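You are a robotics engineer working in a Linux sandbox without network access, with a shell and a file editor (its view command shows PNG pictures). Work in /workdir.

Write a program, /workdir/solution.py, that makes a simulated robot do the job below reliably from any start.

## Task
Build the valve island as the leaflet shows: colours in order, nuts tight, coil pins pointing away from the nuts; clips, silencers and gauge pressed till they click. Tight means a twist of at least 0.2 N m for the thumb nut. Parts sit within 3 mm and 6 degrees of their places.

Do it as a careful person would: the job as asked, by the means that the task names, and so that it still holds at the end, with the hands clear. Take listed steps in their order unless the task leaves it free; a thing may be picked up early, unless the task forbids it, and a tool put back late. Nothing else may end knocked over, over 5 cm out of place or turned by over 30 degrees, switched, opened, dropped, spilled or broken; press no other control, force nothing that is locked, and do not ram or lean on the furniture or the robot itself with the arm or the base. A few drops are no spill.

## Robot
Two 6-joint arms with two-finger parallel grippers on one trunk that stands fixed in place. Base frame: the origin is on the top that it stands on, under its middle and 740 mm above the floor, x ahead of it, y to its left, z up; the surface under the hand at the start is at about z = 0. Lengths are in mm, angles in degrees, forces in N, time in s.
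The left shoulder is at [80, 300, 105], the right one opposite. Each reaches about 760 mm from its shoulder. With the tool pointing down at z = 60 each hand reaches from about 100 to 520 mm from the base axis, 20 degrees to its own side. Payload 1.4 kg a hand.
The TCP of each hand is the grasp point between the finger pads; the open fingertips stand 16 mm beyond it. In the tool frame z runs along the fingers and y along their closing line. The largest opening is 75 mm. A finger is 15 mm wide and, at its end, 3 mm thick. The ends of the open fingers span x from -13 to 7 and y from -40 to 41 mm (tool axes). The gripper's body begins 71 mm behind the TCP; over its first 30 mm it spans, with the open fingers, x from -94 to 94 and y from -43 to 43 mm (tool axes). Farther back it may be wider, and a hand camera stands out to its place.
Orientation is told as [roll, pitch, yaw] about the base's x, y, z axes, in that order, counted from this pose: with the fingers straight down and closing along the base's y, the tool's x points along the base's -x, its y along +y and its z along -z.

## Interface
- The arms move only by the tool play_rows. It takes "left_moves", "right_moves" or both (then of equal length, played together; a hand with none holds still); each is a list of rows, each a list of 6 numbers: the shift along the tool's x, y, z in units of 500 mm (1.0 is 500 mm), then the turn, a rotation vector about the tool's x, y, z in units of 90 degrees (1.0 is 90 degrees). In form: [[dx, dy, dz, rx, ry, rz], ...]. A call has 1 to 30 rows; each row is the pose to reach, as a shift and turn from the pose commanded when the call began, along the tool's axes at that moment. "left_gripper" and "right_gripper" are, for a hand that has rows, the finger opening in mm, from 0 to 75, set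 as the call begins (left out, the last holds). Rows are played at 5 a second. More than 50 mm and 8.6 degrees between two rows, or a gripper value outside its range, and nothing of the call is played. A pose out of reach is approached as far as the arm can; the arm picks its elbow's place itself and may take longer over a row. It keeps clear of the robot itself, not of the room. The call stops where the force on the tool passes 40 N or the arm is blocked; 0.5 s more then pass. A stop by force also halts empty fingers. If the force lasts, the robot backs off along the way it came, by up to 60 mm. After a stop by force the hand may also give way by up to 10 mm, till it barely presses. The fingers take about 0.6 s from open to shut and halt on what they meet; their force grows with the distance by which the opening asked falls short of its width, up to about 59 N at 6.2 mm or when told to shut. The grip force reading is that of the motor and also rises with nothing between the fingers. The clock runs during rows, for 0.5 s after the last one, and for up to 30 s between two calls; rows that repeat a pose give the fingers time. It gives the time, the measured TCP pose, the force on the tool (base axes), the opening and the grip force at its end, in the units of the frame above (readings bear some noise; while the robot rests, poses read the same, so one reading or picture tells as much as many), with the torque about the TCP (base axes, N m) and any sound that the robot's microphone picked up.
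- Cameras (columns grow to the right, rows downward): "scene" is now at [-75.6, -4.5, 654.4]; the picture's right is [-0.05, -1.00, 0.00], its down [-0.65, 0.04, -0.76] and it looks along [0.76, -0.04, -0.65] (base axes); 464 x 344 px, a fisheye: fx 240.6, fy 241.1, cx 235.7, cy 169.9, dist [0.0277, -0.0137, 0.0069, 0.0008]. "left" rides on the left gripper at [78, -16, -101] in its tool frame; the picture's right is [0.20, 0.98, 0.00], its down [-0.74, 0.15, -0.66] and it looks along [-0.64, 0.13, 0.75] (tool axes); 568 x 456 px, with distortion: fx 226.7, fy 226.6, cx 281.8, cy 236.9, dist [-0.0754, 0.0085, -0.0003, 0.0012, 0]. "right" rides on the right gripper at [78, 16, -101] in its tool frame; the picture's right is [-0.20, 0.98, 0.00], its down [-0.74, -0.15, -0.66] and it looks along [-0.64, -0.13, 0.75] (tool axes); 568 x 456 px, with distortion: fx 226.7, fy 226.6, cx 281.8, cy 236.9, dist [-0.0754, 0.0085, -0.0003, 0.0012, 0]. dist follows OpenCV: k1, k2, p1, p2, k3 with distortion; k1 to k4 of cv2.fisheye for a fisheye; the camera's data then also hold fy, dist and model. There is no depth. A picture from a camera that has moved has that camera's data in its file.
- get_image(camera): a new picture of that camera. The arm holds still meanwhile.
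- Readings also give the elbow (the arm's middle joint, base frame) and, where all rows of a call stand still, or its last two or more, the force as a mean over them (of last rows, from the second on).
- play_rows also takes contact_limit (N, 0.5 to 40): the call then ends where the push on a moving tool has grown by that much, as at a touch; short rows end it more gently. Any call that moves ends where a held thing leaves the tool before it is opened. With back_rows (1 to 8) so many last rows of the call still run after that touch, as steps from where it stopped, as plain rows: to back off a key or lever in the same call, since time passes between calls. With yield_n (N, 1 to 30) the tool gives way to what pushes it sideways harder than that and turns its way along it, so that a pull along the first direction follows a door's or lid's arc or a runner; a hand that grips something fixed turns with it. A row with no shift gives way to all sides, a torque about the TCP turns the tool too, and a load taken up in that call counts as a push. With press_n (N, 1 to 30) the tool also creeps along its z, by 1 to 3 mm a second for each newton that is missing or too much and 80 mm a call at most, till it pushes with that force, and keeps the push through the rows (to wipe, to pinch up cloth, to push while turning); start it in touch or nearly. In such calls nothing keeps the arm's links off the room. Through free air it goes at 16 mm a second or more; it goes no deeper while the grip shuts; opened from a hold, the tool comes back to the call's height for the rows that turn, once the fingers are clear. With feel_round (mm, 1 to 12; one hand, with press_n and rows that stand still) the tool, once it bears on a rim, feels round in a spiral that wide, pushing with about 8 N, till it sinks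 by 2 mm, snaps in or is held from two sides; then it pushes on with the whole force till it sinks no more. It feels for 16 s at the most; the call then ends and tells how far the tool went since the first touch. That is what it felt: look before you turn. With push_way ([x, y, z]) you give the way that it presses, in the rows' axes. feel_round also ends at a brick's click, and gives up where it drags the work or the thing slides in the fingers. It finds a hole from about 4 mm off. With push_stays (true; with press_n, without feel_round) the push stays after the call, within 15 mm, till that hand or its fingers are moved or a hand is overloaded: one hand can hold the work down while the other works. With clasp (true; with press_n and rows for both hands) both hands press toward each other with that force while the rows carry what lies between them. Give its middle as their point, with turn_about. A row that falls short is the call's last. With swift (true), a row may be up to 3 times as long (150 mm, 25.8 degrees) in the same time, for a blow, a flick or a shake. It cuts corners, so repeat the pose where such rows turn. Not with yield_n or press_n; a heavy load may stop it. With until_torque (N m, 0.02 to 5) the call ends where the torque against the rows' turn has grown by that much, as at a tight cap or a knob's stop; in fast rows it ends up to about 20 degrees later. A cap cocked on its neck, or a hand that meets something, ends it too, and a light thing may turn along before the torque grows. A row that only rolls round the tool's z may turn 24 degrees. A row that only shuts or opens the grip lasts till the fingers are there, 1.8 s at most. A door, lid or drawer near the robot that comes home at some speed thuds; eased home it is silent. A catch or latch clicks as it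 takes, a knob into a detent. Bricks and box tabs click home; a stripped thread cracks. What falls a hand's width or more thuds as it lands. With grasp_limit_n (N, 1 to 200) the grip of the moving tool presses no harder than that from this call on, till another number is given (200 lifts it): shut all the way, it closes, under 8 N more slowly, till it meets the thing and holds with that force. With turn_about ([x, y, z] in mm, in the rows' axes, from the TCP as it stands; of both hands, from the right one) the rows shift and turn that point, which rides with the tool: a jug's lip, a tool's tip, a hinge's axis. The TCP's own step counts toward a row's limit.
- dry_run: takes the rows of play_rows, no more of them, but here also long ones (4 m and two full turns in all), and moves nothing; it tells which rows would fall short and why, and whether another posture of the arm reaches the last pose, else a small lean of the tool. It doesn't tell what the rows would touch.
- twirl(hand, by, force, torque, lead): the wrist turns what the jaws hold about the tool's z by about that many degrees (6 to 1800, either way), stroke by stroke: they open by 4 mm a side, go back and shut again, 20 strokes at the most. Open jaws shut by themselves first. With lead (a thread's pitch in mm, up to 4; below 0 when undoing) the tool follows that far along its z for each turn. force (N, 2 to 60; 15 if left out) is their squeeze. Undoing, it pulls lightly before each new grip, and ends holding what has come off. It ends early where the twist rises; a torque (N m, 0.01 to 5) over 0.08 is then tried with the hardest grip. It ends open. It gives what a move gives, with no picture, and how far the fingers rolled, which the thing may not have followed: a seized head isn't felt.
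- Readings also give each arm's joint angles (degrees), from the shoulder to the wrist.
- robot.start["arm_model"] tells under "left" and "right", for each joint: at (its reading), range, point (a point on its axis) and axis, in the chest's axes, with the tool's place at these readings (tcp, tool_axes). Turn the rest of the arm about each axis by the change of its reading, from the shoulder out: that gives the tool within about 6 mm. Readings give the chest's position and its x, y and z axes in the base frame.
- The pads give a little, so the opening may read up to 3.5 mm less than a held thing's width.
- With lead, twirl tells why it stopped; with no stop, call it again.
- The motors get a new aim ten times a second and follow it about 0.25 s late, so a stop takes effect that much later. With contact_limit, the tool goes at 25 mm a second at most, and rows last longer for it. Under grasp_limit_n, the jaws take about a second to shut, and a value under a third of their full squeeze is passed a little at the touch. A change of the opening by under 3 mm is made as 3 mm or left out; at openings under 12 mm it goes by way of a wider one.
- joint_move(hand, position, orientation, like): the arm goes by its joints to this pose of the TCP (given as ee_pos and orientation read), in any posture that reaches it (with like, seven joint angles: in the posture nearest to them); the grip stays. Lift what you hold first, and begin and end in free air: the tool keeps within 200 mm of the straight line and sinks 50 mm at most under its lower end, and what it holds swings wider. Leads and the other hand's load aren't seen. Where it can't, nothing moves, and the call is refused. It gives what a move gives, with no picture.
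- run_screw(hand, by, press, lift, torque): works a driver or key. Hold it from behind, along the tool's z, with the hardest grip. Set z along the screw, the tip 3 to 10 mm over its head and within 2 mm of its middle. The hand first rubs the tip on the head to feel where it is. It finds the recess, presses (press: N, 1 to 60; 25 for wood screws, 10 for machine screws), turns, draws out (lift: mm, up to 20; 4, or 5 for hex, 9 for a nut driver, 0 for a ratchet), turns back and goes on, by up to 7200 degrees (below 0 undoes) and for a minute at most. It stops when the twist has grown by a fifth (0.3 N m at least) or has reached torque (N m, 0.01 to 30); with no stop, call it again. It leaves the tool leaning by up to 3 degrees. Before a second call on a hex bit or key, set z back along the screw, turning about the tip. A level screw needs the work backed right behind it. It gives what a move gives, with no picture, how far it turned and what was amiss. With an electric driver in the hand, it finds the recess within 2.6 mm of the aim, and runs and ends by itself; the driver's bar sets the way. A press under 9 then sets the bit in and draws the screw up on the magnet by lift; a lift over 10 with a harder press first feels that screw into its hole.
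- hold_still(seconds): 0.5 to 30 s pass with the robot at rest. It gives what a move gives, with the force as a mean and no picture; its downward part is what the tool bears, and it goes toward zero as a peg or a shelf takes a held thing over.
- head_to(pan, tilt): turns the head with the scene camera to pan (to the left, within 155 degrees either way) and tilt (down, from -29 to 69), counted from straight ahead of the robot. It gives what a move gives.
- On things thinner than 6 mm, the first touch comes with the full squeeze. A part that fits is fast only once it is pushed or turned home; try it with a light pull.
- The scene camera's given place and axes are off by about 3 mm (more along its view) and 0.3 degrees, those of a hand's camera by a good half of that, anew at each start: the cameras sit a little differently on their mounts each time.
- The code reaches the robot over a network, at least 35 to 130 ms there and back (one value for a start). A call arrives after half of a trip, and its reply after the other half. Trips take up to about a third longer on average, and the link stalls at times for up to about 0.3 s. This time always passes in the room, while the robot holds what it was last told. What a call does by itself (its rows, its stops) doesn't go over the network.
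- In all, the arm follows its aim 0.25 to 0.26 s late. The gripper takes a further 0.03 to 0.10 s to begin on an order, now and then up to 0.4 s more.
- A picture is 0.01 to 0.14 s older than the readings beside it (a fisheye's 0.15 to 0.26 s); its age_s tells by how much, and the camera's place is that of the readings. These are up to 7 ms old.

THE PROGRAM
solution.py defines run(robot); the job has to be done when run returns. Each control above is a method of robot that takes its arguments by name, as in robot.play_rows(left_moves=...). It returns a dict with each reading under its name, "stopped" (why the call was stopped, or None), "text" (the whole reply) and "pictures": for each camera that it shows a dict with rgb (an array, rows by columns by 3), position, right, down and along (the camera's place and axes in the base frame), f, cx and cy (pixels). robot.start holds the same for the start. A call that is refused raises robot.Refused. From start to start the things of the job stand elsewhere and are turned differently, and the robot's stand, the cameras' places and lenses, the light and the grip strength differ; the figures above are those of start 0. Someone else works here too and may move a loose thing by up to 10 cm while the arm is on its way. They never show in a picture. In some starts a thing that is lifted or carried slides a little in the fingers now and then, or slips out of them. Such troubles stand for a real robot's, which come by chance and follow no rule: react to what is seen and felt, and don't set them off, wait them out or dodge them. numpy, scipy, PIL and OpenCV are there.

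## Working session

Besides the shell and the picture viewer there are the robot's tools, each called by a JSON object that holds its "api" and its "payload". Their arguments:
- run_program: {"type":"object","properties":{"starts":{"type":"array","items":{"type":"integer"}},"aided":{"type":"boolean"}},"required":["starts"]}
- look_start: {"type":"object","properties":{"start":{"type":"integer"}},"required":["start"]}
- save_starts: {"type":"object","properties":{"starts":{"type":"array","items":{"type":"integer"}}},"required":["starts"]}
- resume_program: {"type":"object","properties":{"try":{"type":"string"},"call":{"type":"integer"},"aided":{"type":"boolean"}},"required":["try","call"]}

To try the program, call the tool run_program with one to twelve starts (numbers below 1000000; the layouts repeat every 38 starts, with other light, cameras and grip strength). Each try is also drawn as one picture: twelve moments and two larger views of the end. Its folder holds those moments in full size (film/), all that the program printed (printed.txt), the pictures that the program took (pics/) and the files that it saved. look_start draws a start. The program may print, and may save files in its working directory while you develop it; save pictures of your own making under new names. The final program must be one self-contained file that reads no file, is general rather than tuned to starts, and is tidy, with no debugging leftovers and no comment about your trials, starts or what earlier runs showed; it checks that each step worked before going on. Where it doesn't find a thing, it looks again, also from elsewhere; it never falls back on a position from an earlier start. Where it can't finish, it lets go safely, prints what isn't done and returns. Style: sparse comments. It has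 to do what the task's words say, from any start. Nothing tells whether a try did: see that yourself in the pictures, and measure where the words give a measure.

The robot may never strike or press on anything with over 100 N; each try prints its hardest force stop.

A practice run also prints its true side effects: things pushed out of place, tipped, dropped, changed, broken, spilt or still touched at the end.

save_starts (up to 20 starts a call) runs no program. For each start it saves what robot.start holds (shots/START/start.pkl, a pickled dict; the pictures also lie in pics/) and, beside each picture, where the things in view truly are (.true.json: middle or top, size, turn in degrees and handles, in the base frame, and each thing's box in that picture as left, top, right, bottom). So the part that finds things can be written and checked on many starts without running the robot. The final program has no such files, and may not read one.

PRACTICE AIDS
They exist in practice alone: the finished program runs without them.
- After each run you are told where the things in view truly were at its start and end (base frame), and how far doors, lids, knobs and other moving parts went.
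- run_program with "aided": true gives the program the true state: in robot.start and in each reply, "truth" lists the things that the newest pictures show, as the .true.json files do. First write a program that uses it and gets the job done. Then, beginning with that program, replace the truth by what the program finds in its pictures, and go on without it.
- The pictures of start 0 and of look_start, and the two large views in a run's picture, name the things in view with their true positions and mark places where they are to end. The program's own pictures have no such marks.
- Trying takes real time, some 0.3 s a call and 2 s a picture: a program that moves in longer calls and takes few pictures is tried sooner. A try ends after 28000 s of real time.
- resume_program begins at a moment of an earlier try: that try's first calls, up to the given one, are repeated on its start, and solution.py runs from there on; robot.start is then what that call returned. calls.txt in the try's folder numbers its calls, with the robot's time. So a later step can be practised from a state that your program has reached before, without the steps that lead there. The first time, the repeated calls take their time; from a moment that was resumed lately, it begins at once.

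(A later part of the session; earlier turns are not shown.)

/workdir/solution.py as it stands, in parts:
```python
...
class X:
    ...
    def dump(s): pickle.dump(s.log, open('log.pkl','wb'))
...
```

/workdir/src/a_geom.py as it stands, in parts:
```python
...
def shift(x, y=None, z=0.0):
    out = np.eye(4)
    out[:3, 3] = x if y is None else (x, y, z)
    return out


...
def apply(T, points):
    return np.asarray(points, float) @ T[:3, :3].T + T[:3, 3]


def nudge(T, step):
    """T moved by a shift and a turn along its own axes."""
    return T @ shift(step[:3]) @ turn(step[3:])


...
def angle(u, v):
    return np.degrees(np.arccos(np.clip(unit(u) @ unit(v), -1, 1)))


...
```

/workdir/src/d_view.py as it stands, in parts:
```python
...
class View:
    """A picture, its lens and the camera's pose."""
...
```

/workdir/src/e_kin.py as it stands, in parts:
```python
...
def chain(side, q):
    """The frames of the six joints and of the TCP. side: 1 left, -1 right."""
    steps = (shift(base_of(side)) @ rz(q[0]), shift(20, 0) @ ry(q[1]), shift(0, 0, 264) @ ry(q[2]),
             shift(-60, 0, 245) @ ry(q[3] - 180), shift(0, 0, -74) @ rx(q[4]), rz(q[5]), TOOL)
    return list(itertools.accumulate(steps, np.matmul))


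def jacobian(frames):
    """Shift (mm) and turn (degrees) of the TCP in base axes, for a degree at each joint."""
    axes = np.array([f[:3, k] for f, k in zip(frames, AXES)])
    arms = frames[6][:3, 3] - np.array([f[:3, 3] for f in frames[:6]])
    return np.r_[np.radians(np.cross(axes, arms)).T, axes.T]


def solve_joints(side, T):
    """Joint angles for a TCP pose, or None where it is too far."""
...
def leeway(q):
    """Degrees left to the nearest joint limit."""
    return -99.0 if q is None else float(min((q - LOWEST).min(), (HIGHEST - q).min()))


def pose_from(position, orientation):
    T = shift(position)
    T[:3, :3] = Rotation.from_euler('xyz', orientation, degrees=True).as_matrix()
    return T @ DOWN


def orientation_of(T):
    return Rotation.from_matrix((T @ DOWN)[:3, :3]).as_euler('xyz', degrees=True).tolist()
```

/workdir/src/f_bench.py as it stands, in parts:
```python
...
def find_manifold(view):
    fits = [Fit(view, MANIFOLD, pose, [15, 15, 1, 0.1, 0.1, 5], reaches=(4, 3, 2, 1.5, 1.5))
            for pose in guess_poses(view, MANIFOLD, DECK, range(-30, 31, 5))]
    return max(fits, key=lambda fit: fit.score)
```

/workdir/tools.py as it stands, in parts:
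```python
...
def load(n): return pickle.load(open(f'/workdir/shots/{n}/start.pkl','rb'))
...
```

View /workdir/v/a.png

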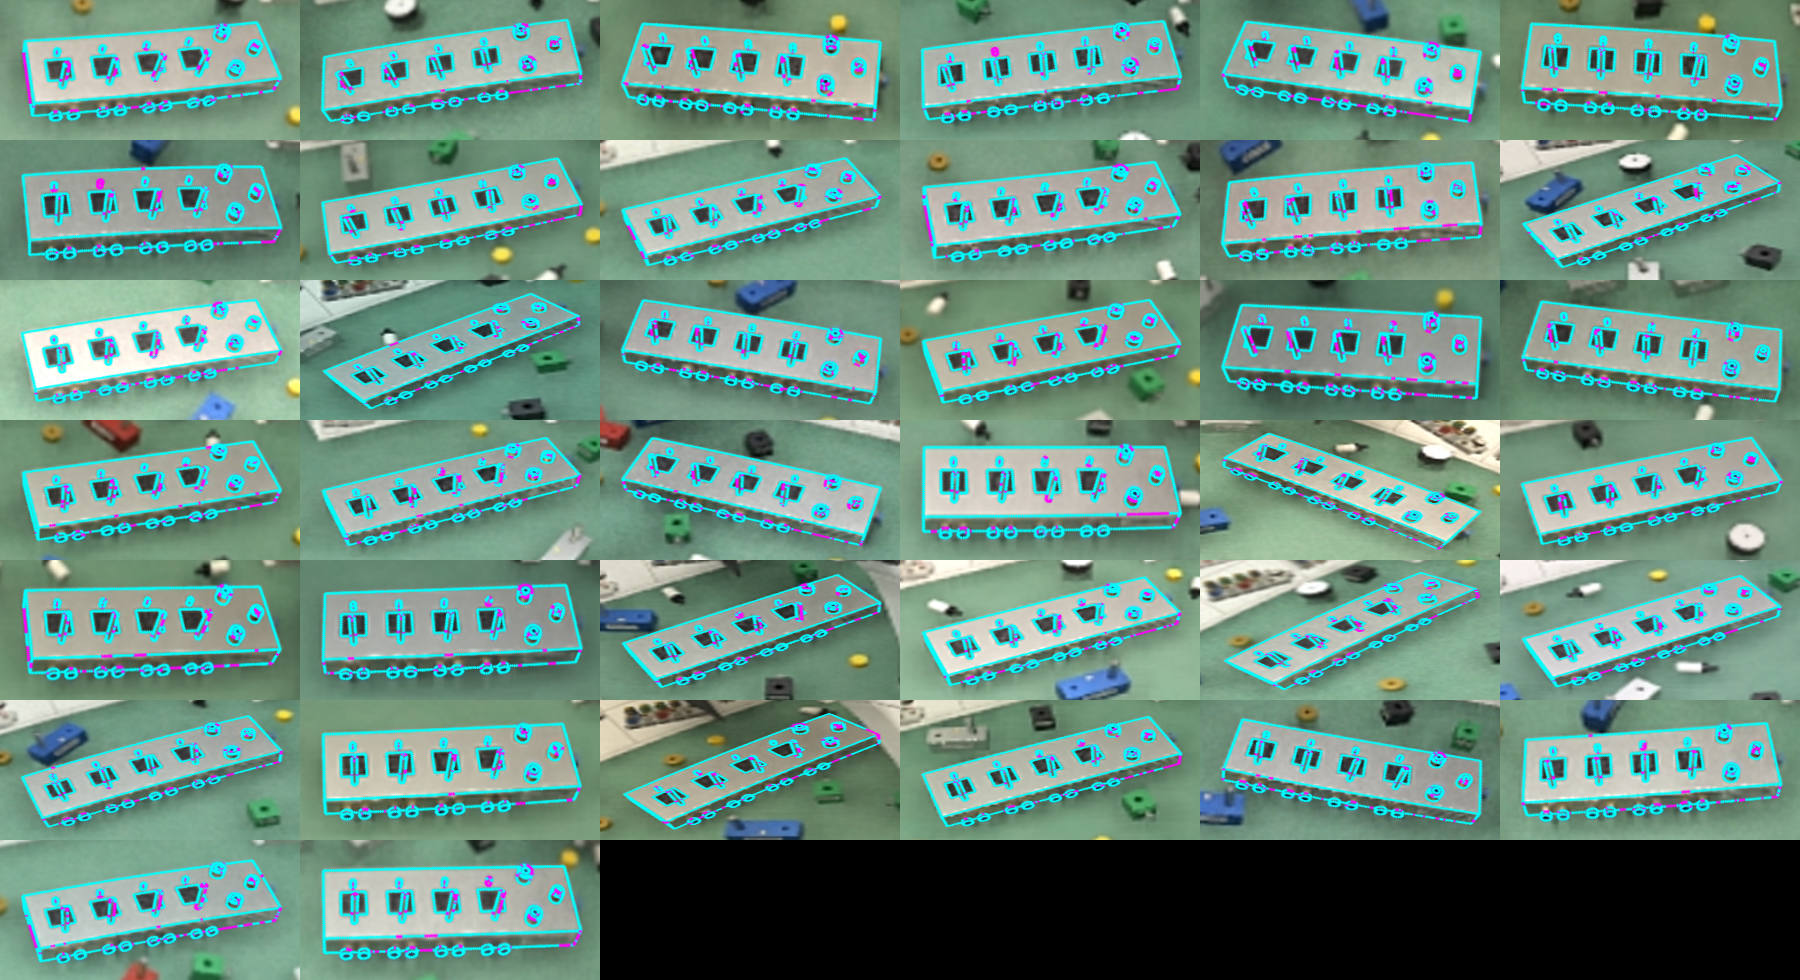

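```bash
cd /workdir; cat > rec.py <<'E'


import pickle as _pk, traceback as _tb, time as _time
NOTES = []
class _Rec:
    def __init__(s, robot):
        s._r, s.log, s.Refused = robot, [], robot.Refused
        s.start = robot.start; s.log.append(('start', {}, s._pack(robot.start)))
    def _pack(s, o):
        o = dict(o)
        if o.get('pictures'): o['pictures'] = {k: {**p, 'rgb': cv2.imencode('.png', np.asarray(p['rgb']))[1]} for k, p in o['pictures'].items()}
        return o
    def __getattr__(s, name):
        f = getattr(s._r, name)
        def call(**k):
            try: o = f(**k)
            except s.Refused as e:
                s.log.append((name, k, {'refused': str(e)})); raise
            s.log.append((name, k, s._pack(o))); return o
        return call
def note(*a): NOTES.append((len(_REC.log),) + a)
_run = run
def run(robot):
    global _REC
    _REC = _Rec(robot); t = _time.time()
    try: _run(_REC)
    except Exception: _tb.print_exc(); print(_tb.format_exc()[-1500:])
    finally:
        _pk.dump((_REC.log, NOTES), open('log.pkl', 'wb'))
        print('calls', len(_REC.log), 'real %.0f cpu %.0f' % (_time.time() - t, _time.process_time()))
E
cat > build.py <<'E'
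import sys,glob
args=sys.argv[1:]
files=sorted(glob.glob('/workdir/src/[a-z]_*.py'))
text=''.join(open(f).read() for f in files)
for a in args: text+='\n\n'+open(a).read()
compile(text,'solution.py','exec')
open('/workdir/solution.py','w').write(text); print(len(text.splitlines()),'lines')
E
cat >> dev.py <<'E'
def getlog(run):
    d=sorted(glob.glob(f'/workdir/runs/{run:03d}_*'))[0] if isinstance(run,int) else run
    log,notes=pickle.load(open(d+'/log.pkl','rb')); return log,notes
def unpack(o):
    o=dict(o)
    if o.get('pictures'): o['pictures']={k:{**p,'rgb':cv2.imdecode(p['rgb'],-1)} for k,p in o['pictures'].items()}
    return o
E
cat > x1.py <<'E'
class A0:
    def __init__(s,robot,name):
        s.r,s.name,s.side=robot,name,1 if name=='left' else -1; s.read(robot.start); s.aim=None
    def read(s,o):
        s.pose=pose_from(o[s.name+'_ee_pos'],o[s.name+'_orientation']); s.q=solve_joints(s.side,s.pose)
    def jm(s,q):
        T=chain(s.side,q)[6]; o=s.r.joint_move(hand=s.name,position=T[:3,3].tolist(),orientation=orientation_of(T)); s.aim=T; s.read(o)
    def rows(s,qs):
        Ts=[chain(s.side,q)[6] for q in qs]; rows=[(gap(s.aim,T)/[500,500,500,90,90,90]).tolist() for T in Ts]; s.aim=Ts[-1]; return rows
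    def line(s,q):
        q0=solve_joints(s.side,s.aim)
        for n in range(1,31):
            qs=[q0+(q-q0)*k/n for k in range(n+1)]; Ts=[chain(s.side,x)[6] for x in qs]
            g=np.array([gap(a,b) for a,b in zip(Ts,Ts[1:])])
            if norm(g[:,:3],axis=1).max()<45 and norm(g[:,3:],axis=1).max()<8: break
        return qs[1:]
def run(robot):
    L,R=A0(robot,'left'),A0(robot,'right'); rng=np.random.default_rng(1)
    M=find_manifold(View(robot.start['pictures']['scene'])).pose
    def both(qs,tag):
        q0=[L.q,R.q]
        o=robot.play_rows(left_moves=L.rows(qs),right_moves=R.rows(qs)); L.read(o); R.read(o); note(tag,np.array(qs),q0,[L.q,R.q],o['stopped'])
    home=solve_joints(1,shift(360,300,150)@ry(-15)@DOWN)
    L.jm(home); R.jm(home)
    band=np.array([.45,1.35,1.25,1.2,1.1,1.0]); sg=np.array([1,1,-1,1,1,1])
    for name,amps in (('d8',np.linspace(1.6,.7,8)),('d12',np.linspace(2,.5,12)),('s4',np.repeat(np.linspace(1.6,.7,5),2))):
        for i in range(4):
            both([home+rng.choice([-1,1],6)*2]*2,'off')
            s=(-1.)**np.arange(len(amps)) if name[0]=='d' else (-1.)**(np.arange(len(amps))//2)
            both([home+a*k*band*sg for a,k in zip(amps,s)]+[home],name)
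    both([home-3*sg]*2,'off')
    for d in (1,-1):
        for k in range(1,15): both([home+d*sg*(-1.5+.35*k)],'creep')
    for i in range(6):
        d=(-1)**(i//3); both([home-d*3*sg]*2,'off'); both([home+d*sg*x for x in (-1.5,-.5,.4,1.2)],'appr')
    park=np.array([0,-10,85,70,0,0.]); L.jm(park); R.jm(park)
    for pan in (25,-25): robot.head_to(pan=pan,tilt=60); robot.get_image(camera='scene'); note('scene',M)
    for arm in (L,R):
        n=0
        for t in range(4000):
            P=shift(M[0,3]+rng.uniform(-150,30),M[1,3]+rng.uniform(-190,190),rng.uniform(125,210))
            if abs(P[1,3]-300*arm.side)>430 or P[1,3]<M[1,3]-250: continue
            T=P@rz(rng.uniform(-100,100))@ry(rng.uniform(-45,5))@rx(rng.uniform(-20,20))@DOWN
            q=solve_joints(arm.side,T)
            if leeway(q)<8 or q[1]<-15 or q[2]<25 or not -75<q[0]*arm.side<40: continue
            if apply(T,[-94,0,-70])[0]>M[0,3]+150 or apply(T,[-94,0,-70])[1]<M[1,3]-400: continue
            cam=apply(T,[78,-16*arm.side,-101]); along=T[:3,:3]@[-.64,.13*arm.side,.75]
            if angle(M[:3,3]-cam,T[:3,:3]@[-.3,0,.95])>33: continue
            if n==0: arm.jm(q)
            else:
                qs=arm.line(q)
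                if min(chain(arm.side,x)[6][2,3] for x in qs)<120 or max(chain(arm.side,x)[6][0,3] for x in qs)>M[0,3]+50 or len(qs)>24: continue
                o=robot.play_rows(**{arm.name+'_moves':arm.rows(qs+[q])}); arm.read(o)
                if o['stopped']: print(o['stopped']); break
            robot.get_image(camera=arm.name); note('cal',arm.name,arm.q,q,M)
            if n%3==0:
                for d in (1,-1):
                    o=robot.play_rows(**{arm.name+'_moves':arm.rows([q+d*2*sg]*2)}); arm.read(o)
                    robot.get_image(camera=arm.name); note('cal',arm.name,arm.q,q+d*2*sg,M)
            n+=1
            if n==14: break
        arm.jm(park)
E
python build.py x1.py rec.py
```

```text
610 lines
```

{"api": "run_program", "payload": {"starts": [1,3,5,7,21,25]}}

```text
start 1: the program ran to its end; ended at 18 s after 12 calls; force stops 0; side effects: none; picture: runs/007_start1/film.png
truly, at the start (base frame, mm): blue pilot valve middle [100.0, 64.0, 35.0], turned -80.0 degrees; black valve coil middle [373.0, -135.0, 15.0], turned -168.0 degrees; silver pilot valve middle [403.0, 295.0, 35.0], turned -96.0 degrees; green valve coil middle [227.0, 55.0, 15.0], turned -48.0 degrees; silver pilot valve middle [86.0, 169.0, 35.0], turned -177.0 degrees; black valve coil middle [391.0, -196.0, 15.0], turned -50.0 degrees; thumb nut middle [407.0, 461.0, 9.0], turned 16.0 degrees; coil clip middle [295.0, -311.0, 7.0], turned -23.0 degrees; thumb nut middle [429.0, 372.0, 9.0], turned -159.0 degrees; coil clip middle [114.0, -136.0, 7.0], turned 63.0 degrees; thumb nut middle [211.0, 514.0, 9.0], turned -33.0 degrees; coil clip middle [485.0, -355.0, 7.0], turned 147.0 degrees; thumb nut middle [587.0, 288.0, 9.0], turned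 128.0 degrees; coil clip middle [178.0, -123.0, 7.0], turned 37.0 degrees; plug-in silencer middle [423.0, -358.0, 9.0], turned 43.0 degrees; plug-in silencer middle [461.0, -61.0, 9.0], turned 80.0 degrees
truly, at the end (base frame, mm): blue pilot valve middle [100.0, 64.0, 35.0], turned -80.0 degrees; black valve coil middle [373.0, -135.0, 15.0], turned -168.0 degrees; silver pilot valve middle [403.0, 295.0, 35.0], turned -96.0 degrees; green valve coil middle [230.0, -406.0, 15.0], turned -29.0 degrees; red pilot valve middle [182.0, 428.0, 35.0], turned -179.0 degrees; green valve coil middle [227.0, 55.0, 15.0], turned -48.0 degrees; silver pilot valve middle [86.0, 169.0, 35.0], turned -177.0 degrees; black valve coil middle [391.0, -196.0, 15.0], turned -50.0 degrees; thumb nut middle [407.0, 461.0, 9.0], turned 16.0 degrees; coil clip middle [295.0, -311.0, 7.0], turned -23.0 degrees; thumb nut middle [429.0, 372.0, 9.0], turned -159.0 degrees; coil clip middle [114.0, -136.0, 7.0], turned 63.0 degrees; coil clip middle [485.0, -355.0, 7.0], turned 147.0 degrees; thumb nut middle [587.0, 288.0, 9.0], turned 128.0 degrees; coil clip middle [178.0, -123.0, 7.0], turned 37.0 degrees; plug-in silencer middle [423.0, -358.0, 9.0], turned 43.0 degrees
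Traceback (most recent call last):
  File "solution.py", line 606, in run
    try: _run(_REC)
         ~~~~^^^^^^
  File "solution.py", line 546, in run
    both([home+a*k*band*sg for a,k in zip(amps,s)]+[home],name)
    ~~~~^^^^^^^^^^^^^^^^^^^^^^^^^^^^^^^^^^^^^^^^^^^^^^^^^^^^^^^
  File "solution.py", line 538, in both
    o=robot.play_rows(left_moves=L.rows(qs),right_moves=R.rows(qs)); L.read(o); R.read(o); note(tag,np.array(qs),q0,[L.q,R.q],o['stopped'])
  File "solution.py", line 596, in call
    try: o = f(**k)
             ~^^^^^
Refused: row 2 steps farther than a row can; nothing moved
Traceback (most recent call last):
  File "solution.py", line 606, in run
    try: _run(_REC)
         ~~~~^^^^^^
  File "solution.py", line 546, in run
    both([home+a*k*band*sg for a,k in zip(amps,s)]+[home],name)
    ~~~~^^^^^^^^^^^^^^^^^^^^^^^^^^^^^^^^^^^^^^^^^^^^^^^^^^^^^^^
  File "solution.py", line 538, in both
    o=robot.play_rows(left_moves=L.rows(qs),right_moves=R.rows(qs)); L.read(o); R.read(o); note(tag,np.array(qs),q0,[L.q,R.q],o['stopped'])
  File "solution.py", line 596, in call
    try: o = f(**k)
             ~^^^^^
Refused: row 2 steps farther than a row can; nothing moved

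calls 13 real 21 cpu 2

start 3: the program ran to its end; ended at 18 s after 12 calls; force stops 0; side effects: none; picture: runs/007_start3/film.png
truly, at the start (base frame, mm): blue pilot valve middle [632.0, 239.0, 35.0], turned 69.0 degrees; black valve coil middle [412.0, -425.0, 15.0], turned -110.0 degrees; silver pilot valve middle [136.0, 136.0, 35.0], turned 68.0 degrees; green valve coil middle [204.0, -276.0, 15.0], turned -49.0 degrees; red pilot valve middle [125.0, -11.0, 35.0], turned -15.0 degrees; green valve coil middle [467.0, 41.0, 15.0], turned -136.0 degrees; silver pilot valve middle [182.0, 352.0, 35.0], turned 104.0 degrees; black valve coil middle [476.0, -164.0, 15.0], turned 33.0 degrees; thumb nut middle [250.0, 175.0, 9.0], turned 170.0 degrees; thumb nut middle [438.0, 305.0, 9.0], turned -91.0 degrees; coil clip middle [378.0, -305.0, 7.0], turned 33.0 degrees; thumb nut middle [343.0, 263.0, 9.0], turned 2.0 degrees; thumb nut middle [267.0, 294.0, 9.0], turned 128.0 degrees; coil clip middle [489.0, -102.0, 7.0], turned -90.0 degrees; plug-in silencer middle [324.0, -373.0, 9.0], turned -77.0 degrees; plug-in silencer middle [406.0, -218.0, 9.0], turned 93.0 degrees
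truly, at the end (base frame, mm): blue pilot valve middle [632.0, 239.0, 35.0], turned 69.0 degrees; black valve coil middle [412.0, -425.0, 15.0], turned -110.0 degrees; silver pilot valve middle [136.0, 136.0, 35.0], turned 68.0 degrees; green valve coil middle [204.0, -276.0, 15.0], turned -49.0 degrees; red pilot valve middle [125.0, -11.0, 35.0], turned -15.0 degrees; green valve coil middle [467.0, 41.0, 15.0], turned -136.0 degrees; silver pilot valve middle [182.0, 352.0, 35.0], turned 104.0 degrees; black valve coil middle [476.0, -164.0, 15.0], turned 33.0 degrees; thumb nut middle [250.0, 175.0, 9.0], turned 170.0 degrees; thumb nut middle [438.0, 305.0, 9.0], turned -91.0 degrees; coil clip middle [378.0, -305.0, 7.0], turned 33.0 degrees; thumb nut middle [343.0, 263.0, 9.0], turned 2.0 degrees; thumb nut middle [267.0, 294.0, 9.0], turned 128.0 degrees; coil clip middle [489.0, -102.0, 7.0], turned -90.0 degrees; plug-in silencer middle [324.0, -373.0, 9.0], turned -77.0 degrees; plug-in silencer middle [406.0, -218.0, 9.0], turned 93.0 degrees
Traceback (most recent call last):
  File "solution.py", line 606, in run
    try: _run(_REC)
         ~~~~^^^^^^
  File "solution.py", line 546, in run
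    both([home+a*k*band*sg for a,k in zip(amps,s)]+[home],name)
    ~~~~^^^^^^^^^^^^^^^^^^^^^^^^^^^^^^^^^^^^^^^^^^^^^^^^^^^^^^^
  File "solution.py", line 538, in both
    o=robot.play_rows(left_moves=L.rows(qs),right_moves=R.rows(qs)); L.read(o); R.read(o); note(tag,np.array(qs),q0,[L.q,R.q],o['stopped'])
  File "solution.py", line 596, in call
    try: o = f(**k)
             ~^^^^^
Refused: row 2 steps farther than a row can; nothing moved
Traceback (most recent call last):
  File "solution.py", line 606, in run
    try: _run(_REC)
         ~~~~^^^^^^
  File "solution.py", line 546, in run
    both([home+a*k*band*sg for a,k in zip(amps,s)]+[home],name)
    ~~~~^^^^^^^^^^^^^^^^^^^^^^^^^^^^^^^^^^^^^^^^^^^^^^^^^^^^^^^
  File "solution.py", line 538, in both
    o=robot.play_rows(left_moves=L.rows(qs),right_moves=R.rows(qs)); L.read(o); R.read(o); note(tag,np.array(qs),q0,[L.q,R.q],o['stopped'])
  File "solution.py", line 596, in call
    try: o = f(**k)
             ~^^^^^
Refused: row 2 steps farther than a row can; nothing moved

calls 13 real 21 cpu 2

start 5: the program ran to its end; ended at 18 s after 12 calls; force stops 0; side effects: none; picture: runs/007_start5/film.png
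truly, at the start (base frame, mm): blue pilot valve middle [432.0, 228.0, 35.0], turned -115.0 degrees; black valve coil middle [452.0, -36.0, 15.0], turned -80.0 degrees; silver pilot valve middle [158.0, 156.0, 35.0], turned -168.0 degrees; green valve coil middle [350.0, -310.0, 15.0], turned -25.0 degrees; red pilot valve middle [310.0, 433.0, 35.0], turned -128.0 degrees; green valve coil middle [74.0, -135.0, 15.0], turned 45.0 degrees; silver pilot valve middle [306.0, 201.0, 35.0], turned -34.0 degrees; black valve coil middle [330.0, -386.0, 15.0], turned -77.0 degrees; thumb nut middle [435.0, 373.0, 9.0], turned 37.0 degrees; coil clip middle [401.0, -245.0, 7.0], turned -137.0 degrees; thumb nut middle [471.0, 119.0, 9.0], turned 140.0 degrees; coil clip middle [426.0, -444.0, 7.0], turned 60.0 degrees; thumb nut middle [445.0, 67.0, 9.0], turned 134.0 degrees; coil clip middle [428.0, -109.0, 7.0], turned 40.0 degrees; thumb nut middle [253.0, 311.0, 9.0], turned -89.0 degrees; coil clip middle [606.0, -290.0, 7.0], turned 29.0 degrees
truly, at the end (base frame, mm): blue pilot valve middle [432.0, 228.0, 35.0], turned -115.0 degrees; black valve coil middle [452.0, -36.0, 15.0], turned -80.0 degrees; silver pilot valve middle [158.0, 156.0, 35.0], turned -168.0 degrees; green valve coil middle [350.0, -310.0, 15.0], turned -25.0 degrees; red pilot valve middle [310.0, 433.0, 35.0], turned -128.0 degrees; green valve coil middle [74.0, -135.0, 15.0], turned 45.0 degrees; silver pilot valve middle [306.0, 201.0, 35.0], turned -34.0 degrees; black valve coil middle [330.0, -386.0, 15.0], turned -77.0 degrees; thumb nut middle [435.0, 373.0, 9.0], turned 37.0 degrees; coil clip middle [401.0, -245.0, 7.0], turned -137.0 degrees; thumb nut middle [471.0,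 119.0, 9.0], turned 140.0 degrees; coil clip middle [426.0, -444.0, 7.0], turned 60.0 degrees; thumb nut middle [445.0, 67.0, 9.0], turned 134.0 degrees; coil clip middle [428.0, -109.0, 7.0], turned 40.0 degrees; thumb nut middle [253.0, 311.0, 9.0], turned -89.0 degrees; coil clip middle [606.0, -290.0, 7.0], turned 29.0 degrees
Traceback (most recent call last):
  File "solution.py", line 606, in run
    try: _run(_REC)
         ~~~~^^^^^^
  File "solution.py", line 546, in run
    both([home+a*k*band*sg for a,k in zip(amps,s)]+[home],name)
    ~~~~^^^^^^^^^^^^^^^^^^^^^^^^^^^^^^^^^^^^^^^^^^^^^^^^^^^^^^^
  File "solution.py", line 538, in both
    o=robot.play_rows(left_moves=L.rows(qs),right_moves=R.rows(qs)); L.read(o); R.read(o); note(tag,np.array(qs),q0,[L.q,R.q],o['stopped'])
  File "solution.py", line 596, in call
    try: o = f(**k)
             ~^^^^^
Refused: row 2 steps farther than a row can; nothing moved
Traceback (most recent call last):
  File "solution.py", line 606, in run
    try: _run(_REC)
         ~~~~^^^^^^
  File "solution.py", line 546, in run
    both([home+a*k*band*sg for a,k in zip(amps,s)]+[home],name)
    ~~~~^^^^^^^^^^^^^^^^^^^^^^^^^^^^^^^^^^^^^^^^^^^^^^^^^^^^^^^
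  File "solution.py", line 538, in both
    o=robot.play_rows(left_moves=L.rows(qs),right_moves=R.rows(qs)); L.read(o); R.read(o); note(tag,np.array(qs),q0,[L.q,R.q],o['stopped'])
  File "solution.py", line 596, in call
    try: o = f(**k)
             ~^^^^^
Refused: row 2 steps farther than a row can; nothing moved

calls 13 real 22 cpu 2

start 7: the program ran to its end; ended at 19 s after 12 calls; force stops 0; side effects: none; picture: runs/007_start7/film.png
truly, at the start (base frame, mm): blue pilot valve middle [340.0, 233.0, 35.0], turned 74.0 degrees; black valve coil middle [373.0, -426.0, 15.0], turned -34.0 degrees; silver pilot valve middle [463.0, 62.0, 35.0], turned 176.0 degrees; green valve coil middle [155.0, -319.0, 15.0], turned -107.0 degrees; red pilot valve middle [169.0, 105.0, 35.0], turned 135.0 degrees; green valve coil middle [459.0, -52.0, 15.0], turned 148.0 degrees; silver pilot valve middle [623.0, 309.0, 35.0], turned 27.0 degrees; black valve coil middle [212.0, -58.0, 15.0], turned -61.0 degrees; thumb nut middle [240.0, 306.0, 9.0], turned 21.0 degrees; coil clip middle [263.0, -81.0, 7.0], turned 80.0 degrees; thumb nut middle [326.0, 156.0, 9.0], turned -80.0 degrees; coil clip middle [309.0, -473.0, 7.0], turned -140.0 degrees; thumb nut middle [291.0, 424.0, 9.0], turned 104.0 degrees; thumb nut middle [433.0, 296.0, 9.0], turned 136.0 degrees; coil clip middle [391.0, -483.0, 7.0], turned 16.0 degrees; plug-in silencer middle [214.0, -123.0, 9.0], turned -155.0 degrees
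truly, at the end (base frame, mm): blue pilot valve middle [340.0, 233.0, 35.0], turned 74.0 degrees; black valve coil middle [373.0, -426.0, 15.0], turned -34.0 degrees; silver pilot valve middle [463.0, 62.0, 35.0], turned 176.0 degrees; green valve coil middle [155.0, -319.0, 15.0], turned -107.0 degrees; red pilot valve middle [169.0, 105.0, 35.0], turned 135.0 degrees; green valve coil middle [459.0, -52.0, 15.0], turned 148.0 degrees; silver pilot valve middle [623.0, 309.0, 35.0], turned 27.0 degrees; black valve coil middle [212.0, -58.0, 15.0], turned -61.0 degrees; thumb nut middle [240.0, 306.0, 9.0], turned 21.0 degrees; coil clip middle [263.0, -81.0, 7.0], turned 80.0 degrees; thumb nut middle [326.0, 156.0, 9.0], turned -80.0 degrees; coil clip middle [309.0, -473.0, 7.0], turned -140.0 degrees; thumb nut middle [291.0, 424.0, 9.0], turned 104.0 degrees; thumb nut middle [433.0, 296.0, 9.0], turned 136.0 degrees; coil clip middle [391.0, -483.0, 7.0], turned 16.0 degrees; plug-in silencer middle [214.0, -123.0, 9.0], turned -155.0 degrees
Traceback (most recent call last):
  File "solution.py", line 606, in run
    try: _run(_REC)
         ~~~~^^^^^^
  File "solution.py", line 546, in run
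    both([home+a*k*band*sg for a,k in zip(amps,s)]+[home],name)
    ~~~~^^^^^^^^^^^^^^^^^^^^^^^^^^^^^^^^^^^^^^^^^^^^^^^^^^^^^^^
  File "solution.py", line 538, in both
    o=robot.play_rows(left_moves=L.rows(qs),right_moves=R.rows(qs)); L.read(o); R.read(o); note(tag,np.array(qs),q0,[L.q,R.q],o['stopped'])
  File "solution.py", line 596, in call
    try: o = f(**k)
             ~^^^^^
Refused: row 2 steps farther than a row can; nothing moved
Traceback (most recent call last):
  File "solution.py", line 606, in run
    try: _run(_REC)
         ~~~~^^^^^^
  File "solution.py", line 546, in run
    both([home+a*k*band*sg for a,k in zip(amps,s)]+[home],name)
    ~~~~^^^^^^^^^^^^^^^^^^^^^^^^^^^^^^^^^^^^^^^^^^^^^^^^^^^^^^^
  File "solution.py", line 538, in both
    o=robot.play_rows(left_moves=L.rows(qs),right_moves=R.rows(qs)); L.read(o); R.read(o); note(tag,np.array(qs),q0,[L.q,R.q],o['stopped'])
  File "solution.py", line 596, in call
    try: o = f(**k)
             ~^^^^^
Refused: row 2 steps farther than a row can; nothing moved

calls 13 real 24 cpu 3

start 21: the program ran to its end; ended at 18 s after 12 calls; force stops 0; side effects: none; picture: runs/007_start21/film.png
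truly, at the start (base frame, mm): blue pilot valve middle [338.0, 305.0, 35.0], turned 166.0 degrees; black valve coil middle [231.0, -293.0, 15.0], turned 76.0 degrees; silver pilot valve middle [113.0, -153.0, 35.0], turned 126.0 degrees; red pilot valve middle [467.0, 226.0, 35.0], turned 29.0 degrees; green valve coil middle [230.0, -165.0, 15.0], turned 16.0 degrees; silver pilot valve middle [284.0, 171.0, 35.0], turned -23.0 degrees; black valve coil middle [456.0, -219.0, 15.0], turned -13.0 degrees; thumb nut middle [184.0, 171.0, 9.0], turned -10.0 degrees; coil clip middle [507.0, -489.0, 7.0], turned -89.0 degrees; thumb nut middle [230.0, 285.0, 9.0], turned -179.0 degrees; coil clip middle [285.0, -591.0, 7.0], turned 164.0 degrees; thumb nut middle [429.0, 109.0, 9.0], turned -120.0 degrees; coil clip middle [634.0, -421.0, 7.0], turned 128.0 degrees; thumb nut middle [253.0, 60.0, 9.0], turned -56.0 degrees; coil clip middle [388.0, -350.0, 7.0], turned 171.0 degrees; plug-in silencer middle [442.0, -57.0, 9.0], turned 126.0 degrees
truly, at the end (base frame, mm): blue pilot valve middle [338.0, 305.0, 35.0], turned 166.0 degrees; black valve coil middle [231.0, -293.0, 15.0], turned 76.0 degrees; silver pilot valve middle [113.0, -153.0, 35.0], turned 126.0 degrees; green valve coil middle [576.0, -429.0, 15.0], turned 128.0 degrees; red pilot valve middle [467.0, 226.0, 35.0], turned 29.0 degrees; green valve coil middle [230.0, -165.0, 15.0], turned 16.0 degrees; silver pilot valve middle [284.0, 171.0, 35.0], turned -23.0 degrees; black valve coil middle [456.0, -219.0, 15.0], turned -13.0 degrees; thumb nut middle [184.0, 171.0, 9.0], turned -10.0 degrees; coil clip middle [507.0, -489.0, 7.0], turned -89.0 degrees; thumb nut middle [230.0, 285.0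, 9.0], turned -179.0 degrees; coil clip middle [285.0, -591.0, 7.0], turned 164.0 degrees; thumb nut middle [429.0, 109.0, 9.0], turned -120.0 degrees; coil clip middle [634.0, -421.0, 7.0], turned 128.0 degrees; thumb nut middle [253.0, 60.0, 9.0], turned -56.0 degrees; coil clip middle [388.0, -350.0, 7.0], turned 171.0 degrees
Traceback (most recent call last):
  File "solution.py", line 606, in run
    try: _run(_REC)
         ~~~~^^^^^^
  File "solution.py", line 546, in run
    both([home+a*k*band*sg for a,k in zip(amps,s)]+[home],name)
    ~~~~^^^^^^^^^^^^^^^^^^^^^^^^^^^^^^^^^^^^^^^^^^^^^^^^^^^^^^^
  File "solution.py", line 538, in both
    o=robot.play_rows(left_moves=L.rows(qs),right_moves=R.rows(qs)); L.read(o); R.read(o); note(tag,np.array(qs),q0,[L.q,R.q],o['stopped'])
  File "solution.py", line 596, in call
    try: o = f(**k)
             ~^^^^^
Refused: row 2 steps farther than a row can; nothing moved
Traceback (most recent call last):
  File "solution.py", line 606, in run
    try: _run(_REC)
         ~~~~^^^^^^
  File "solution.py", line 546, in run
    both([home+a*k*band*sg for a,k in zip(amps,s)]+[home],name)
    ~~~~^^^^^^^^^^^^^^^^^^^^^^^^^^^^^^^^^^^^^^^^^^^^^^^^^^^^^^^
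  File "solution.py", line 538, in both
    o=robot.play_rows(left_moves=L.rows(qs),right_moves=R.rows(qs)); L.read(o); R.read(o); note(tag,np.array(qs),q0,[L.q,R.q],o['stopped'])
  File "solution.py", line 596, in call
    try: o = f(**k)
             ~^^^^^
Refused: row 2 steps farther than a row can; nothing moved

calls 13 real 22 cpu 2

start 25: the program ran to its end; ended at 18 s after 12 calls; force stops 0; side effects: none; picture: runs/007_start25/film.png
truly, at the start (base frame, mm): blue pilot valve middle [286.0, 197.0, 35.0], turned 125.0 degrees; green valve coil middle [381.0, -415.0, 15.0], turned 174.0 degrees; red pilot valve middle [416.0, 371.0, 35.0], turned 53.0 degrees; green valve coil middle [328.0, -499.0, 15.0], turned -115.0 degrees; silver pilot valve middle [113.0, -15.0, 35.0], turned -14.0 degrees; black valve coil middle [228.0, -128.0, 15.0], turned 64.0 degrees; thumb nut middle [186.0, 24.0, 9.0], turned -97.0 degrees; coil clip middle [158.0, -138.0, 7.0], turned 100.0 degrees; coil clip middle [325.0, -418.0, 7.0], turned -23.0 degrees; thumb nut middle [364.0, 240.0, 9.0], turned -135.0 degrees; coil clip middle [211.0, -546.0, 7.0], turned -135.0 degrees; thumb nut middle [421.0, 158.0, 9.0], turned -37.0 degrees; coil clip middle [309.0, -313.0, 7.0], turned 144.0 degrees; plug-in silencer middle [266.0, -314.0, 9.0], turned 159.0 degrees; plug-in silencer middle [460.0, -200.0, 9.0], turned -11.0 degrees; pressure gauge middle [509.0, -313.0, 21.0], turned 87.0 degrees
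truly, at the end (base frame, mm): blue pilot valve middle [286.0, 197.0, 35.0], turned 125.0 degrees; black valve coil middle [223.0, -413.0, 15.0], turned 21.0 degrees; silver pilot valve middle [191.0, 383.0, 35.0], turned 40.0 degrees; green valve coil middle [381.0, -415.0, 15.0], turned 174.0 degrees; red pilot valve middle [416.0, 371.0, 35.0], turned 53.0 degrees; green valve coil middle [328.0, -499.0, 15.0], turned -115.0 degrees; silver pilot valve middle [113.0, -15.0, 35.0], turned -14.0 degrees; black valve coil middle [228.0, -128.0, 15.0], turned 64.0 degrees; thumb nut middle [186.0, 24.0, 9.0], turned -97.0 degrees; coil clip middle [158.0, -138.0, 7.0], turned 100.0 degrees; thumb nut middle [534.0, 197.0, 9.0], turned -19.0 degrees; coil clip middle [325.0, -418.0, 7.0], turned -23.0 degrees; thumb nut middle [364.0, 240.0, 9.0], turned -135.0 degrees; thumb nut middle [421.0, 158.0, 9.0], turned -37.0 degrees; coil clip middle [309.0, -313.0, 7.0], turned 144.0 degrees; plug-in silencer middle [266.0, -314.0, 9.0], turned 159.0 degrees
Traceback (most recent call last):
  File "solution.py", line 606, in run
    try: _run(_REC)
         ~~~~^^^^^^
  File "solution.py", line 546, in run
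    both([home+a*k*band*sg for a,k in zip(amps,s)]+[home],name)
    ~~~~^^^^^^^^^^^^^^^^^^^^^^^^^^^^^^^^^^^^^^^^^^^^^^^^^^^^^^^
  File "solution.py", line 538, in both
    o=robot.play_rows(left_moves=L.rows(qs),right_moves=R.rows(qs)); L.read(o); R.read(o); note(tag,np.array(qs),q0,[L.q,R.q],o['stopped'])
  File "solution.py", line 596, in call
    try: o = f(**k)
             ~^^^^^
Refused: row 2 steps farther than a row can; nothing moved
Traceback (most recent call last):
  File "solution.py", line 606, in run
    try: _run(_REC)
         ~~~~^^^^^^
  File "solution.py", line 546, in run
    both([home+a*k*band*sg for a,k in zip(amps,s)]+[home],name)
    ~~~~^^^^^^^^^^^^^^^^^^^^^^^^^^^^^^^^^^^^^^^^^^^^^^^^^^^^^^^
  File "solution.py", line 538, in both
    o=robot.play_rows(left_moves=L.rows(qs),right_moves=R.rows(qs)); L.read(o); R.read(o); note(tag,np.array(qs),q0,[L.q,R.q],o['stopped'])
  File "solution.py", line 596, in call
    try: o = f(**k)
             ~^^^^^
Refused: row 2 steps farther than a row can; nothing moved

calls 13 real 21 cpu 2
```

```bash
ls /workdir/runs
```

```text
003_start2
004_start2
005_start2
006_start2
007_start1
007_start21
007_start25
007_start3
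007_start5
007_start7
```

```bash
cd /workdir; for d in runs/007_*; do echo $d $(stat -c '%y' $d/solution.py | cut -c12-21) $(stat -c '%y' $d/log.pkl| cut -c12-21) $(stat -c '%y' $d/film.png| cut -c12-21); done; nproc; cat runs/007_start1/calls.txt | cut -c1-150 | tail -4
cat > mock0.py <<'E'
import sys,pickle,numpy as np
g={}; exec(compile(open('/workdir/solution.py').read(),'solution.py','exec'),g); globals().update({k:v for k,v in g.items() if k[0]!='_'})
class Mock:
    class Refused(Exception): pass
    def __init__(s,n):
        s.start=pickle.load(open(f'/workdir/shots/{n}/start.pkl','rb')); s.o=dict(s.start); s.t=0
        s.aim={h:pose_from(s.o[h+'_ee_pos'],s.o[h+'_orientation']) for h in ('left','right')}
    def out(s):
        for h,T in s.aim.items(): s.o[h+'_ee_pos']=T[:3,3].tolist(); s.o[h+'_orientation']=orientation_of(T)
        s.o['time']=s.t; return dict(s.o)
    def joint_move(s,hand,position,orientation,like=None): s.aim[hand]=pose_from(position,orientation); s.t+=1.2; return s.out()
    def play_rows(s,**k):
        for h in ('left','right'):
            rows=k.get(h+'_moves')
            if rows:
                assert 1<=len(rows)<=30,len(rows)
                Ts=[s.aim[h]]+[nudge(s.aim[h],np.array(r)*[500,500,500,90,90,90]) for r in rows]; m=3 if k.get('swift') else 1
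                for a,b in zip(Ts,Ts[1:]):
                    d=gap(a,b); assert norm(d[:3])<50*m and norm(d[3:])<8.6*m,d
                    assert leeway(solve_joints(1 if h=='left' else -1,b))>-2
                s.aim[h]=Ts[-1]; n=len(rows)
        s.t+=n/5+.6; return s.out()
    def __getattr__(s,name): return lambda **k:s.out()
import os; os.chdir('/tmp')
for n in sys.argv[1:]:
    m=Mock(int(n)); run(m); print('time',m.t)
E
sed -i 's/sg=np.array(\[1,1,-1,1,1,1\])/sg=np.array([1,1,-1,-1,1,1])/' x1.py
python - <<'E'
from dev import *
q=solve_joints(1,shift(360,300,150)@ry(-15)@DOWN); print(q); print(jacobian(chain(1,q)))
E
```

```text
runs/007_start1 07:25:39.9 07:26:02.6 00:00:00.0
runs/007_start21 07:25:40.9 07:26:05.0 00:00:00.0
runs/007_start25 07:26:03.2 07:26:25.7 00:00:00.0
runs/007_start3 07:26:03.0 07:26:25.0 00:00:00.0
runs/007_start5 07:25:39.6 07:26:03.2 00:00:00.0
runs/007_start7 07:25:38.9 07:26:04.2 00:00:00.0
2
8 13.8 s play_rows
9 14.8 s play_rows
10 17.2 s play_rows
11 18.2 s play_rows
[ 0.    2.01 96.14 66.85 -0.    0.  ]
[[ 0.    0.79 -3.82 -4.25 -0.   -0.  ]
 [ 5.24  0.    0.    0.    2.9  -0.77]
 [ 0.   -4.89 -4.73 -0.34  0.   -0.  ]
 [ 0.    0.    0.    0.    0.97 -0.26]
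 [ 0.    1.    1.    1.    0.    0.  ]
 [ 1.    0.    0.    0.    0.26  0.97]]
```

```bash
cd /workdir; sed -i 's/sg=np.array(\[1,1,-1,-1,1,1\])/sg=np.array([1,1,-1,1,-1,-1])/' x1.py; python build.py x1.py rec.py; python mock0.py 1 3 7 26
```

```text
610 lines
calls 172 real 7 cpu 8
time 171.20000000000002
calls 172 real 6 cpu 14
time 176.9999999999999
calls 172 real 6 cpu 21
time 170.7999999999999
calls 172 real 8 cpu 29
time 181.7999999999999
```

{"api": "run_program", "payload": {"starts": [1,3,7,21]}}

```text
start 1: the program ran to its end; ended at 182 s after 171 calls; force stops 0; side effects: none; picture: runs/008_start1/film.png
truly, at the start (base frame, mm): blue pilot valve middle [100.0, 64.0, 35.0], turned -80.0 degrees; black valve coil middle [373.0, -135.0, 15.0], turned -168.0 degrees; silver pilot valve middle [403.0, 295.0, 35.0], turned -96.0 degrees; green valve coil middle [227.0, 55.0, 15.0], turned -48.0 degrees; silver pilot valve middle [86.0, 169.0, 35.0], turned -177.0 degrees; black valve coil middle [391.0, -196.0, 15.0], turned -50.0 degrees; thumb nut middle [407.0, 461.0, 9.0], turned 16.0 degrees; coil clip middle [295.0, -311.0, 7.0], turned -23.0 degrees; thumb nut middle [429.0, 372.0, 9.0], turned -159.0 degrees; coil clip middle [114.0, -136.0, 7.0], turned 63.0 degrees; thumb nut middle [211.0, 514.0, 9.0], turned -33.0 degrees; coil clip middle [485.0, -355.0, 7.0], turned 147.0 degrees; thumb nut middle [587.0, 288.0, 9.0], turned 128.0 degrees; coil clip middle [178.0, -123.0, 7.0], turned 37.0 degrees; plug-in silencer middle [423.0, -358.0, 9.0], turned 43.0 degrees; plug-in silencer middle [461.0, -61.0, 9.0], turned 80.0 degrees
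truly, at the end (base frame, mm): blue pilot valve middle [100.0, 64.0, 35.0], turned -80.0 degrees; black valve coil middle [373.0, -135.0, 15.0], turned -168.0 degrees; silver pilot valve middle [403.0, 295.0, 35.0], turned -96.0 degrees; green valve coil middle [230.0, -406.0, 15.0], turned -29.0 degrees; red pilot valve middle [182.0, 428.0, 35.0], turned -179.0 degrees; green valve coil middle [227.0, 55.0, 15.0], turned -48.0 degrees; silver pilot valve middle [86.0, 169.0, 35.0], turned -177.0 degrees; black valve coil middle [391.0, -196.0, 15.0], turned -50.0 degrees; thumb nut middle [407.0, 461.0, 9.0], turned 16.0 degrees; coil clip middle [295.0, -311.0, 7.0], turned -23.0 degrees; thumb nut middle [429.0, 372.0, 9.0], turned -159.0 degrees; coil clip middle [114.0, -136.0, 7.0], turned 63.0 degrees; thumb nut middle [211.0, 514.0, 9.0], turned -33.0 degrees; coil clip middle [485.0, -355.0, 7.0], turned 147.0 degrees; thumb nut middle [587.0, 288.0, 9.0], turned 128.0 degrees; coil clip middle [178.0, -123.0, 7.0], turned 37.0 degrees
calls 172 real 237 cpu 5

start 3: the program ran to its end; ended at 182 s after 171 calls; force stops 0; side effects: none; picture: runs/008_start3/film.png
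truly, at the start (base frame, mm): blue pilot valve middle [632.0, 239.0, 35.0], turned 69.0 degrees; black valve coil middle [412.0, -425.0, 15.0], turned -110.0 degrees; silver pilot valve middle [136.0, 136.0, 35.0], turned 68.0 degrees; green valve coil middle [204.0, -276.0, 15.0], turned -49.0 degrees; red pilot valve middle [125.0, -11.0, 35.0], turned -15.0 degrees; green valve coil middle [467.0, 41.0, 15.0], turned -136.0 degrees; silver pilot valve middle [182.0, 352.0, 35.0], turned 104.0 degrees; black valve coil middle [476.0, -164.0, 15.0], turned 33.0 degrees; thumb nut middle [250.0, 175.0, 9.0], turned 170.0 degrees; thumb nut middle [438.0, 305.0, 9.0], turned -91.0 degrees; coil clip middle [378.0, -305.0, 7.0], turned 33.0 degrees; thumb nut middle [343.0, 263.0, 9.0], turned 2.0 degrees; thumb nut middle [267.0, 294.0, 9.0], turned 128.0 degrees; coil clip middle [489.0, -102.0, 7.0], turned -90.0 degrees; plug-in silencer middle [324.0, -373.0, 9.0], turned -77.0 degrees; plug-in silencer middle [406.0, -218.0, 9.0], turned 93.0 degrees
truly, at the end (base frame, mm): blue pilot valve middle [632.0, 239.0, 35.0], turned 69.0 degrees; black valve coil middle [412.0, -425.0, 15.0], turned -110.0 degrees; silver pilot valve middle [136.0, 136.0, 35.0], turned 68.0 degrees; green valve coil middle [204.0, -276.0, 15.0], turned -49.0 degrees; red pilot valve middle [125.0, -11.0, 35.0], turned -15.0 degrees; green valve coil middle [467.0, 41.0, 15.0], turned -136.0 degrees; silver pilot valve middle [182.0, 352.0, 35.0], turned 104.0 degrees; black valve coil middle [476.0, -164.0, 15.0], turned 33.0 degrees; thumb nut middle [250.0, 175.0, 9.0], turned 170.0 degrees; thumb nut middle [438.0, 305.0, 9.0], turned -91.0 degrees; coil clip middle [378.0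, -305.0, 7.0], turned 33.0 degrees; thumb nut middle [343.0, 263.0, 9.0], turned 2.0 degrees; thumb nut middle [267.0, 294.0, 9.0], turned 128.0 degrees; coil clip middle [489.0, -102.0, 7.0], turned -90.0 degrees; plug-in silencer middle [324.0, -373.0, 9.0], turned -77.0 degrees; plug-in silencer middle [406.0, -218.0, 9.0], turned 93.0 degrees
calls 172 real 233 cpu 5

start 7: the program ran to its end; ended at 194 s after 171 calls; force stops 0; side effects: none; picture: runs/008_start7/film.png
truly, at the start (base frame, mm): blue pilot valve middle [340.0, 233.0, 35.0], turned 74.0 degrees; black valve coil middle [373.0, -426.0, 15.0], turned -34.0 degrees; silver pilot valve middle [463.0, 62.0, 35.0], turned 176.0 degrees; green valve coil middle [155.0, -319.0, 15.0], turned -107.0 degrees; red pilot valve middle [169.0, 105.0, 35.0], turned 135.0 degrees; green valve coil middle [459.0, -52.0, 15.0], turned 148.0 degrees; silver pilot valve middle [623.0, 309.0, 35.0], turned 27.0 degrees; black valve coil middle [212.0, -58.0, 15.0], turned -61.0 degrees; thumb nut middle [240.0, 306.0, 9.0], turned 21.0 degrees; coil clip middle [263.0, -81.0, 7.0], turned 80.0 degrees; thumb nut middle [326.0, 156.0, 9.0], turned -80.0 degrees; coil clip middle [309.0, -473.0, 7.0], turned -140.0 degrees; thumb nut middle [291.0, 424.0, 9.0], turned 104.0 degrees; thumb nut middle [433.0, 296.0, 9.0], turned 136.0 degrees; coil clip middle [391.0, -483.0, 7.0], turned 16.0 degrees; plug-in silencer middle [214.0, -123.0, 9.0], turned -155.0 degrees
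truly, at the end (base frame, mm): blue pilot valve middle [340.0, 233.0, 35.0], turned 74.0 degrees; black valve coil middle [373.0, -426.0, 15.0], turned -34.0 degrees; silver pilot valve middle [463.0, 62.0, 35.0], turned 176.0 degrees; green valve coil middle [155.0, -319.0, 15.0], turned -107.0 degrees; red pilot valve middle [169.0, 105.0, 35.0], turned 135.0 degrees; green valve coil middle [459.0, -52.0, 15.0], turned 148.0 degrees; silver pilot valve middle [623.0, 309.0, 35.0], turned 27.0 degrees; black valve coil middle [212.0, -58.0, 15.0], turned -61.0 degrees; thumb nut middle [240.0, 306.0, 9.0], turned 21.0 degrees; coil clip middle [263.0, -81.0, 7.0], turned 80.0 degrees; thumb nut middle [326.0, 156.0, 9.0], turned -80.0 degrees; coil clip middle [309.0, -473.0, 7.0], turned -140.0 degrees; thumb nut middle [291.0, 424.0, 9.0], turned 104.0 degrees; coil clip middle [261.0, -191.0, 7.0], turned 148.0 degrees; thumb nut middle [433.0, 296.0, 9.0], turned 136.0 degrees; coil clip middle [391.0, -483.0, 7.0], turned 16.0 degrees
calls 172 real 239 cpu 5

start 21: the program ran to its end; ended at 185 s after 171 calls; force stops 0; side effects: none; picture: runs/008_start21/film.png
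truly, at the start (base frame, mm): blue pilot valve middle [338.0, 305.0, 35.0], turned 166.0 degrees; black valve coil middle [231.0, -293.0, 15.0], turned 76.0 degrees; silver pilot valve middle [113.0, -153.0, 35.0], turned 126.0 degrees; red pilot valve middle [467.0, 226.0, 35.0], turned 29.0 degrees; green valve coil middle [230.0, -165.0, 15.0], turned 16.0 degrees; silver pilot valve middle [284.0, 171.0, 35.0], turned -23.0 degrees; black valve coil middle [456.0, -219.0, 15.0], turned -13.0 degrees; thumb nut middle [184.0, 171.0, 9.0], turned -10.0 degrees; coil clip middle [507.0, -489.0, 7.0], turned -89.0 degrees; thumb nut middle [230.0, 285.0, 9.0], turned -179.0 degrees; coil clip middle [285.0, -591.0, 7.0], turned 164.0 degrees; thumb nut middle [429.0, 109.0, 9.0], turned -120.0 degrees; coil clip middle [634.0, -421.0, 7.0], turned 128.0 degrees; thumb nut middle [253.0, 60.0, 9.0], turned -56.0 degrees; coil clip middle [388.0, -350.0, 7.0], turned 171.0 degrees; plug-in silencer middle [442.0, -57.0, 9.0], turned 126.0 degrees
truly, at the end (base frame, mm): blue pilot valve middle [338.0, 305.0, 35.0], turned 166.0 degrees; black valve coil middle [231.0, -293.0, 15.0], turned 76.0 degrees; silver pilot valve middle [113.0, -153.0, 35.0], turned 126.0 degrees; green valve coil middle [576.0, -429.0, 15.0], turned 128.0 degrees; red pilot valve middle [467.0, 226.0, 35.0], turned 29.0 degrees; green valve coil middle [230.0, -165.0, 15.0], turned 16.0 degrees; silver pilot valve middle [284.0, 171.0, 35.0], turned -23.0 degrees; black valve coil middle [456.0, -219.0, 15.0], turned -13.0 degrees; thumb nut middle [184.0, 171.0, 9.0], turned -10.0 degrees; coil clip middle [507.0, -489.0, 7.0], turned -89.0 degrees; thumb nut middle [230.0, 285.0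, 9.0], turned -179.0 degrees; coil clip middle [285.0, -591.0, 7.0], turned 164.0 degrees; thumb nut middle [429.0, 109.0, 9.0], turned -120.0 degrees; coil clip middle [634.0, -421.0, 7.0], turned 128.0 degrees; thumb nut middle [253.0, 60.0, 9.0], turned -56.0 degrees; coil clip middle [388.0, -350.0, 7.0], turned 171.0 degrees
calls 172 real 235 cpu 5
```

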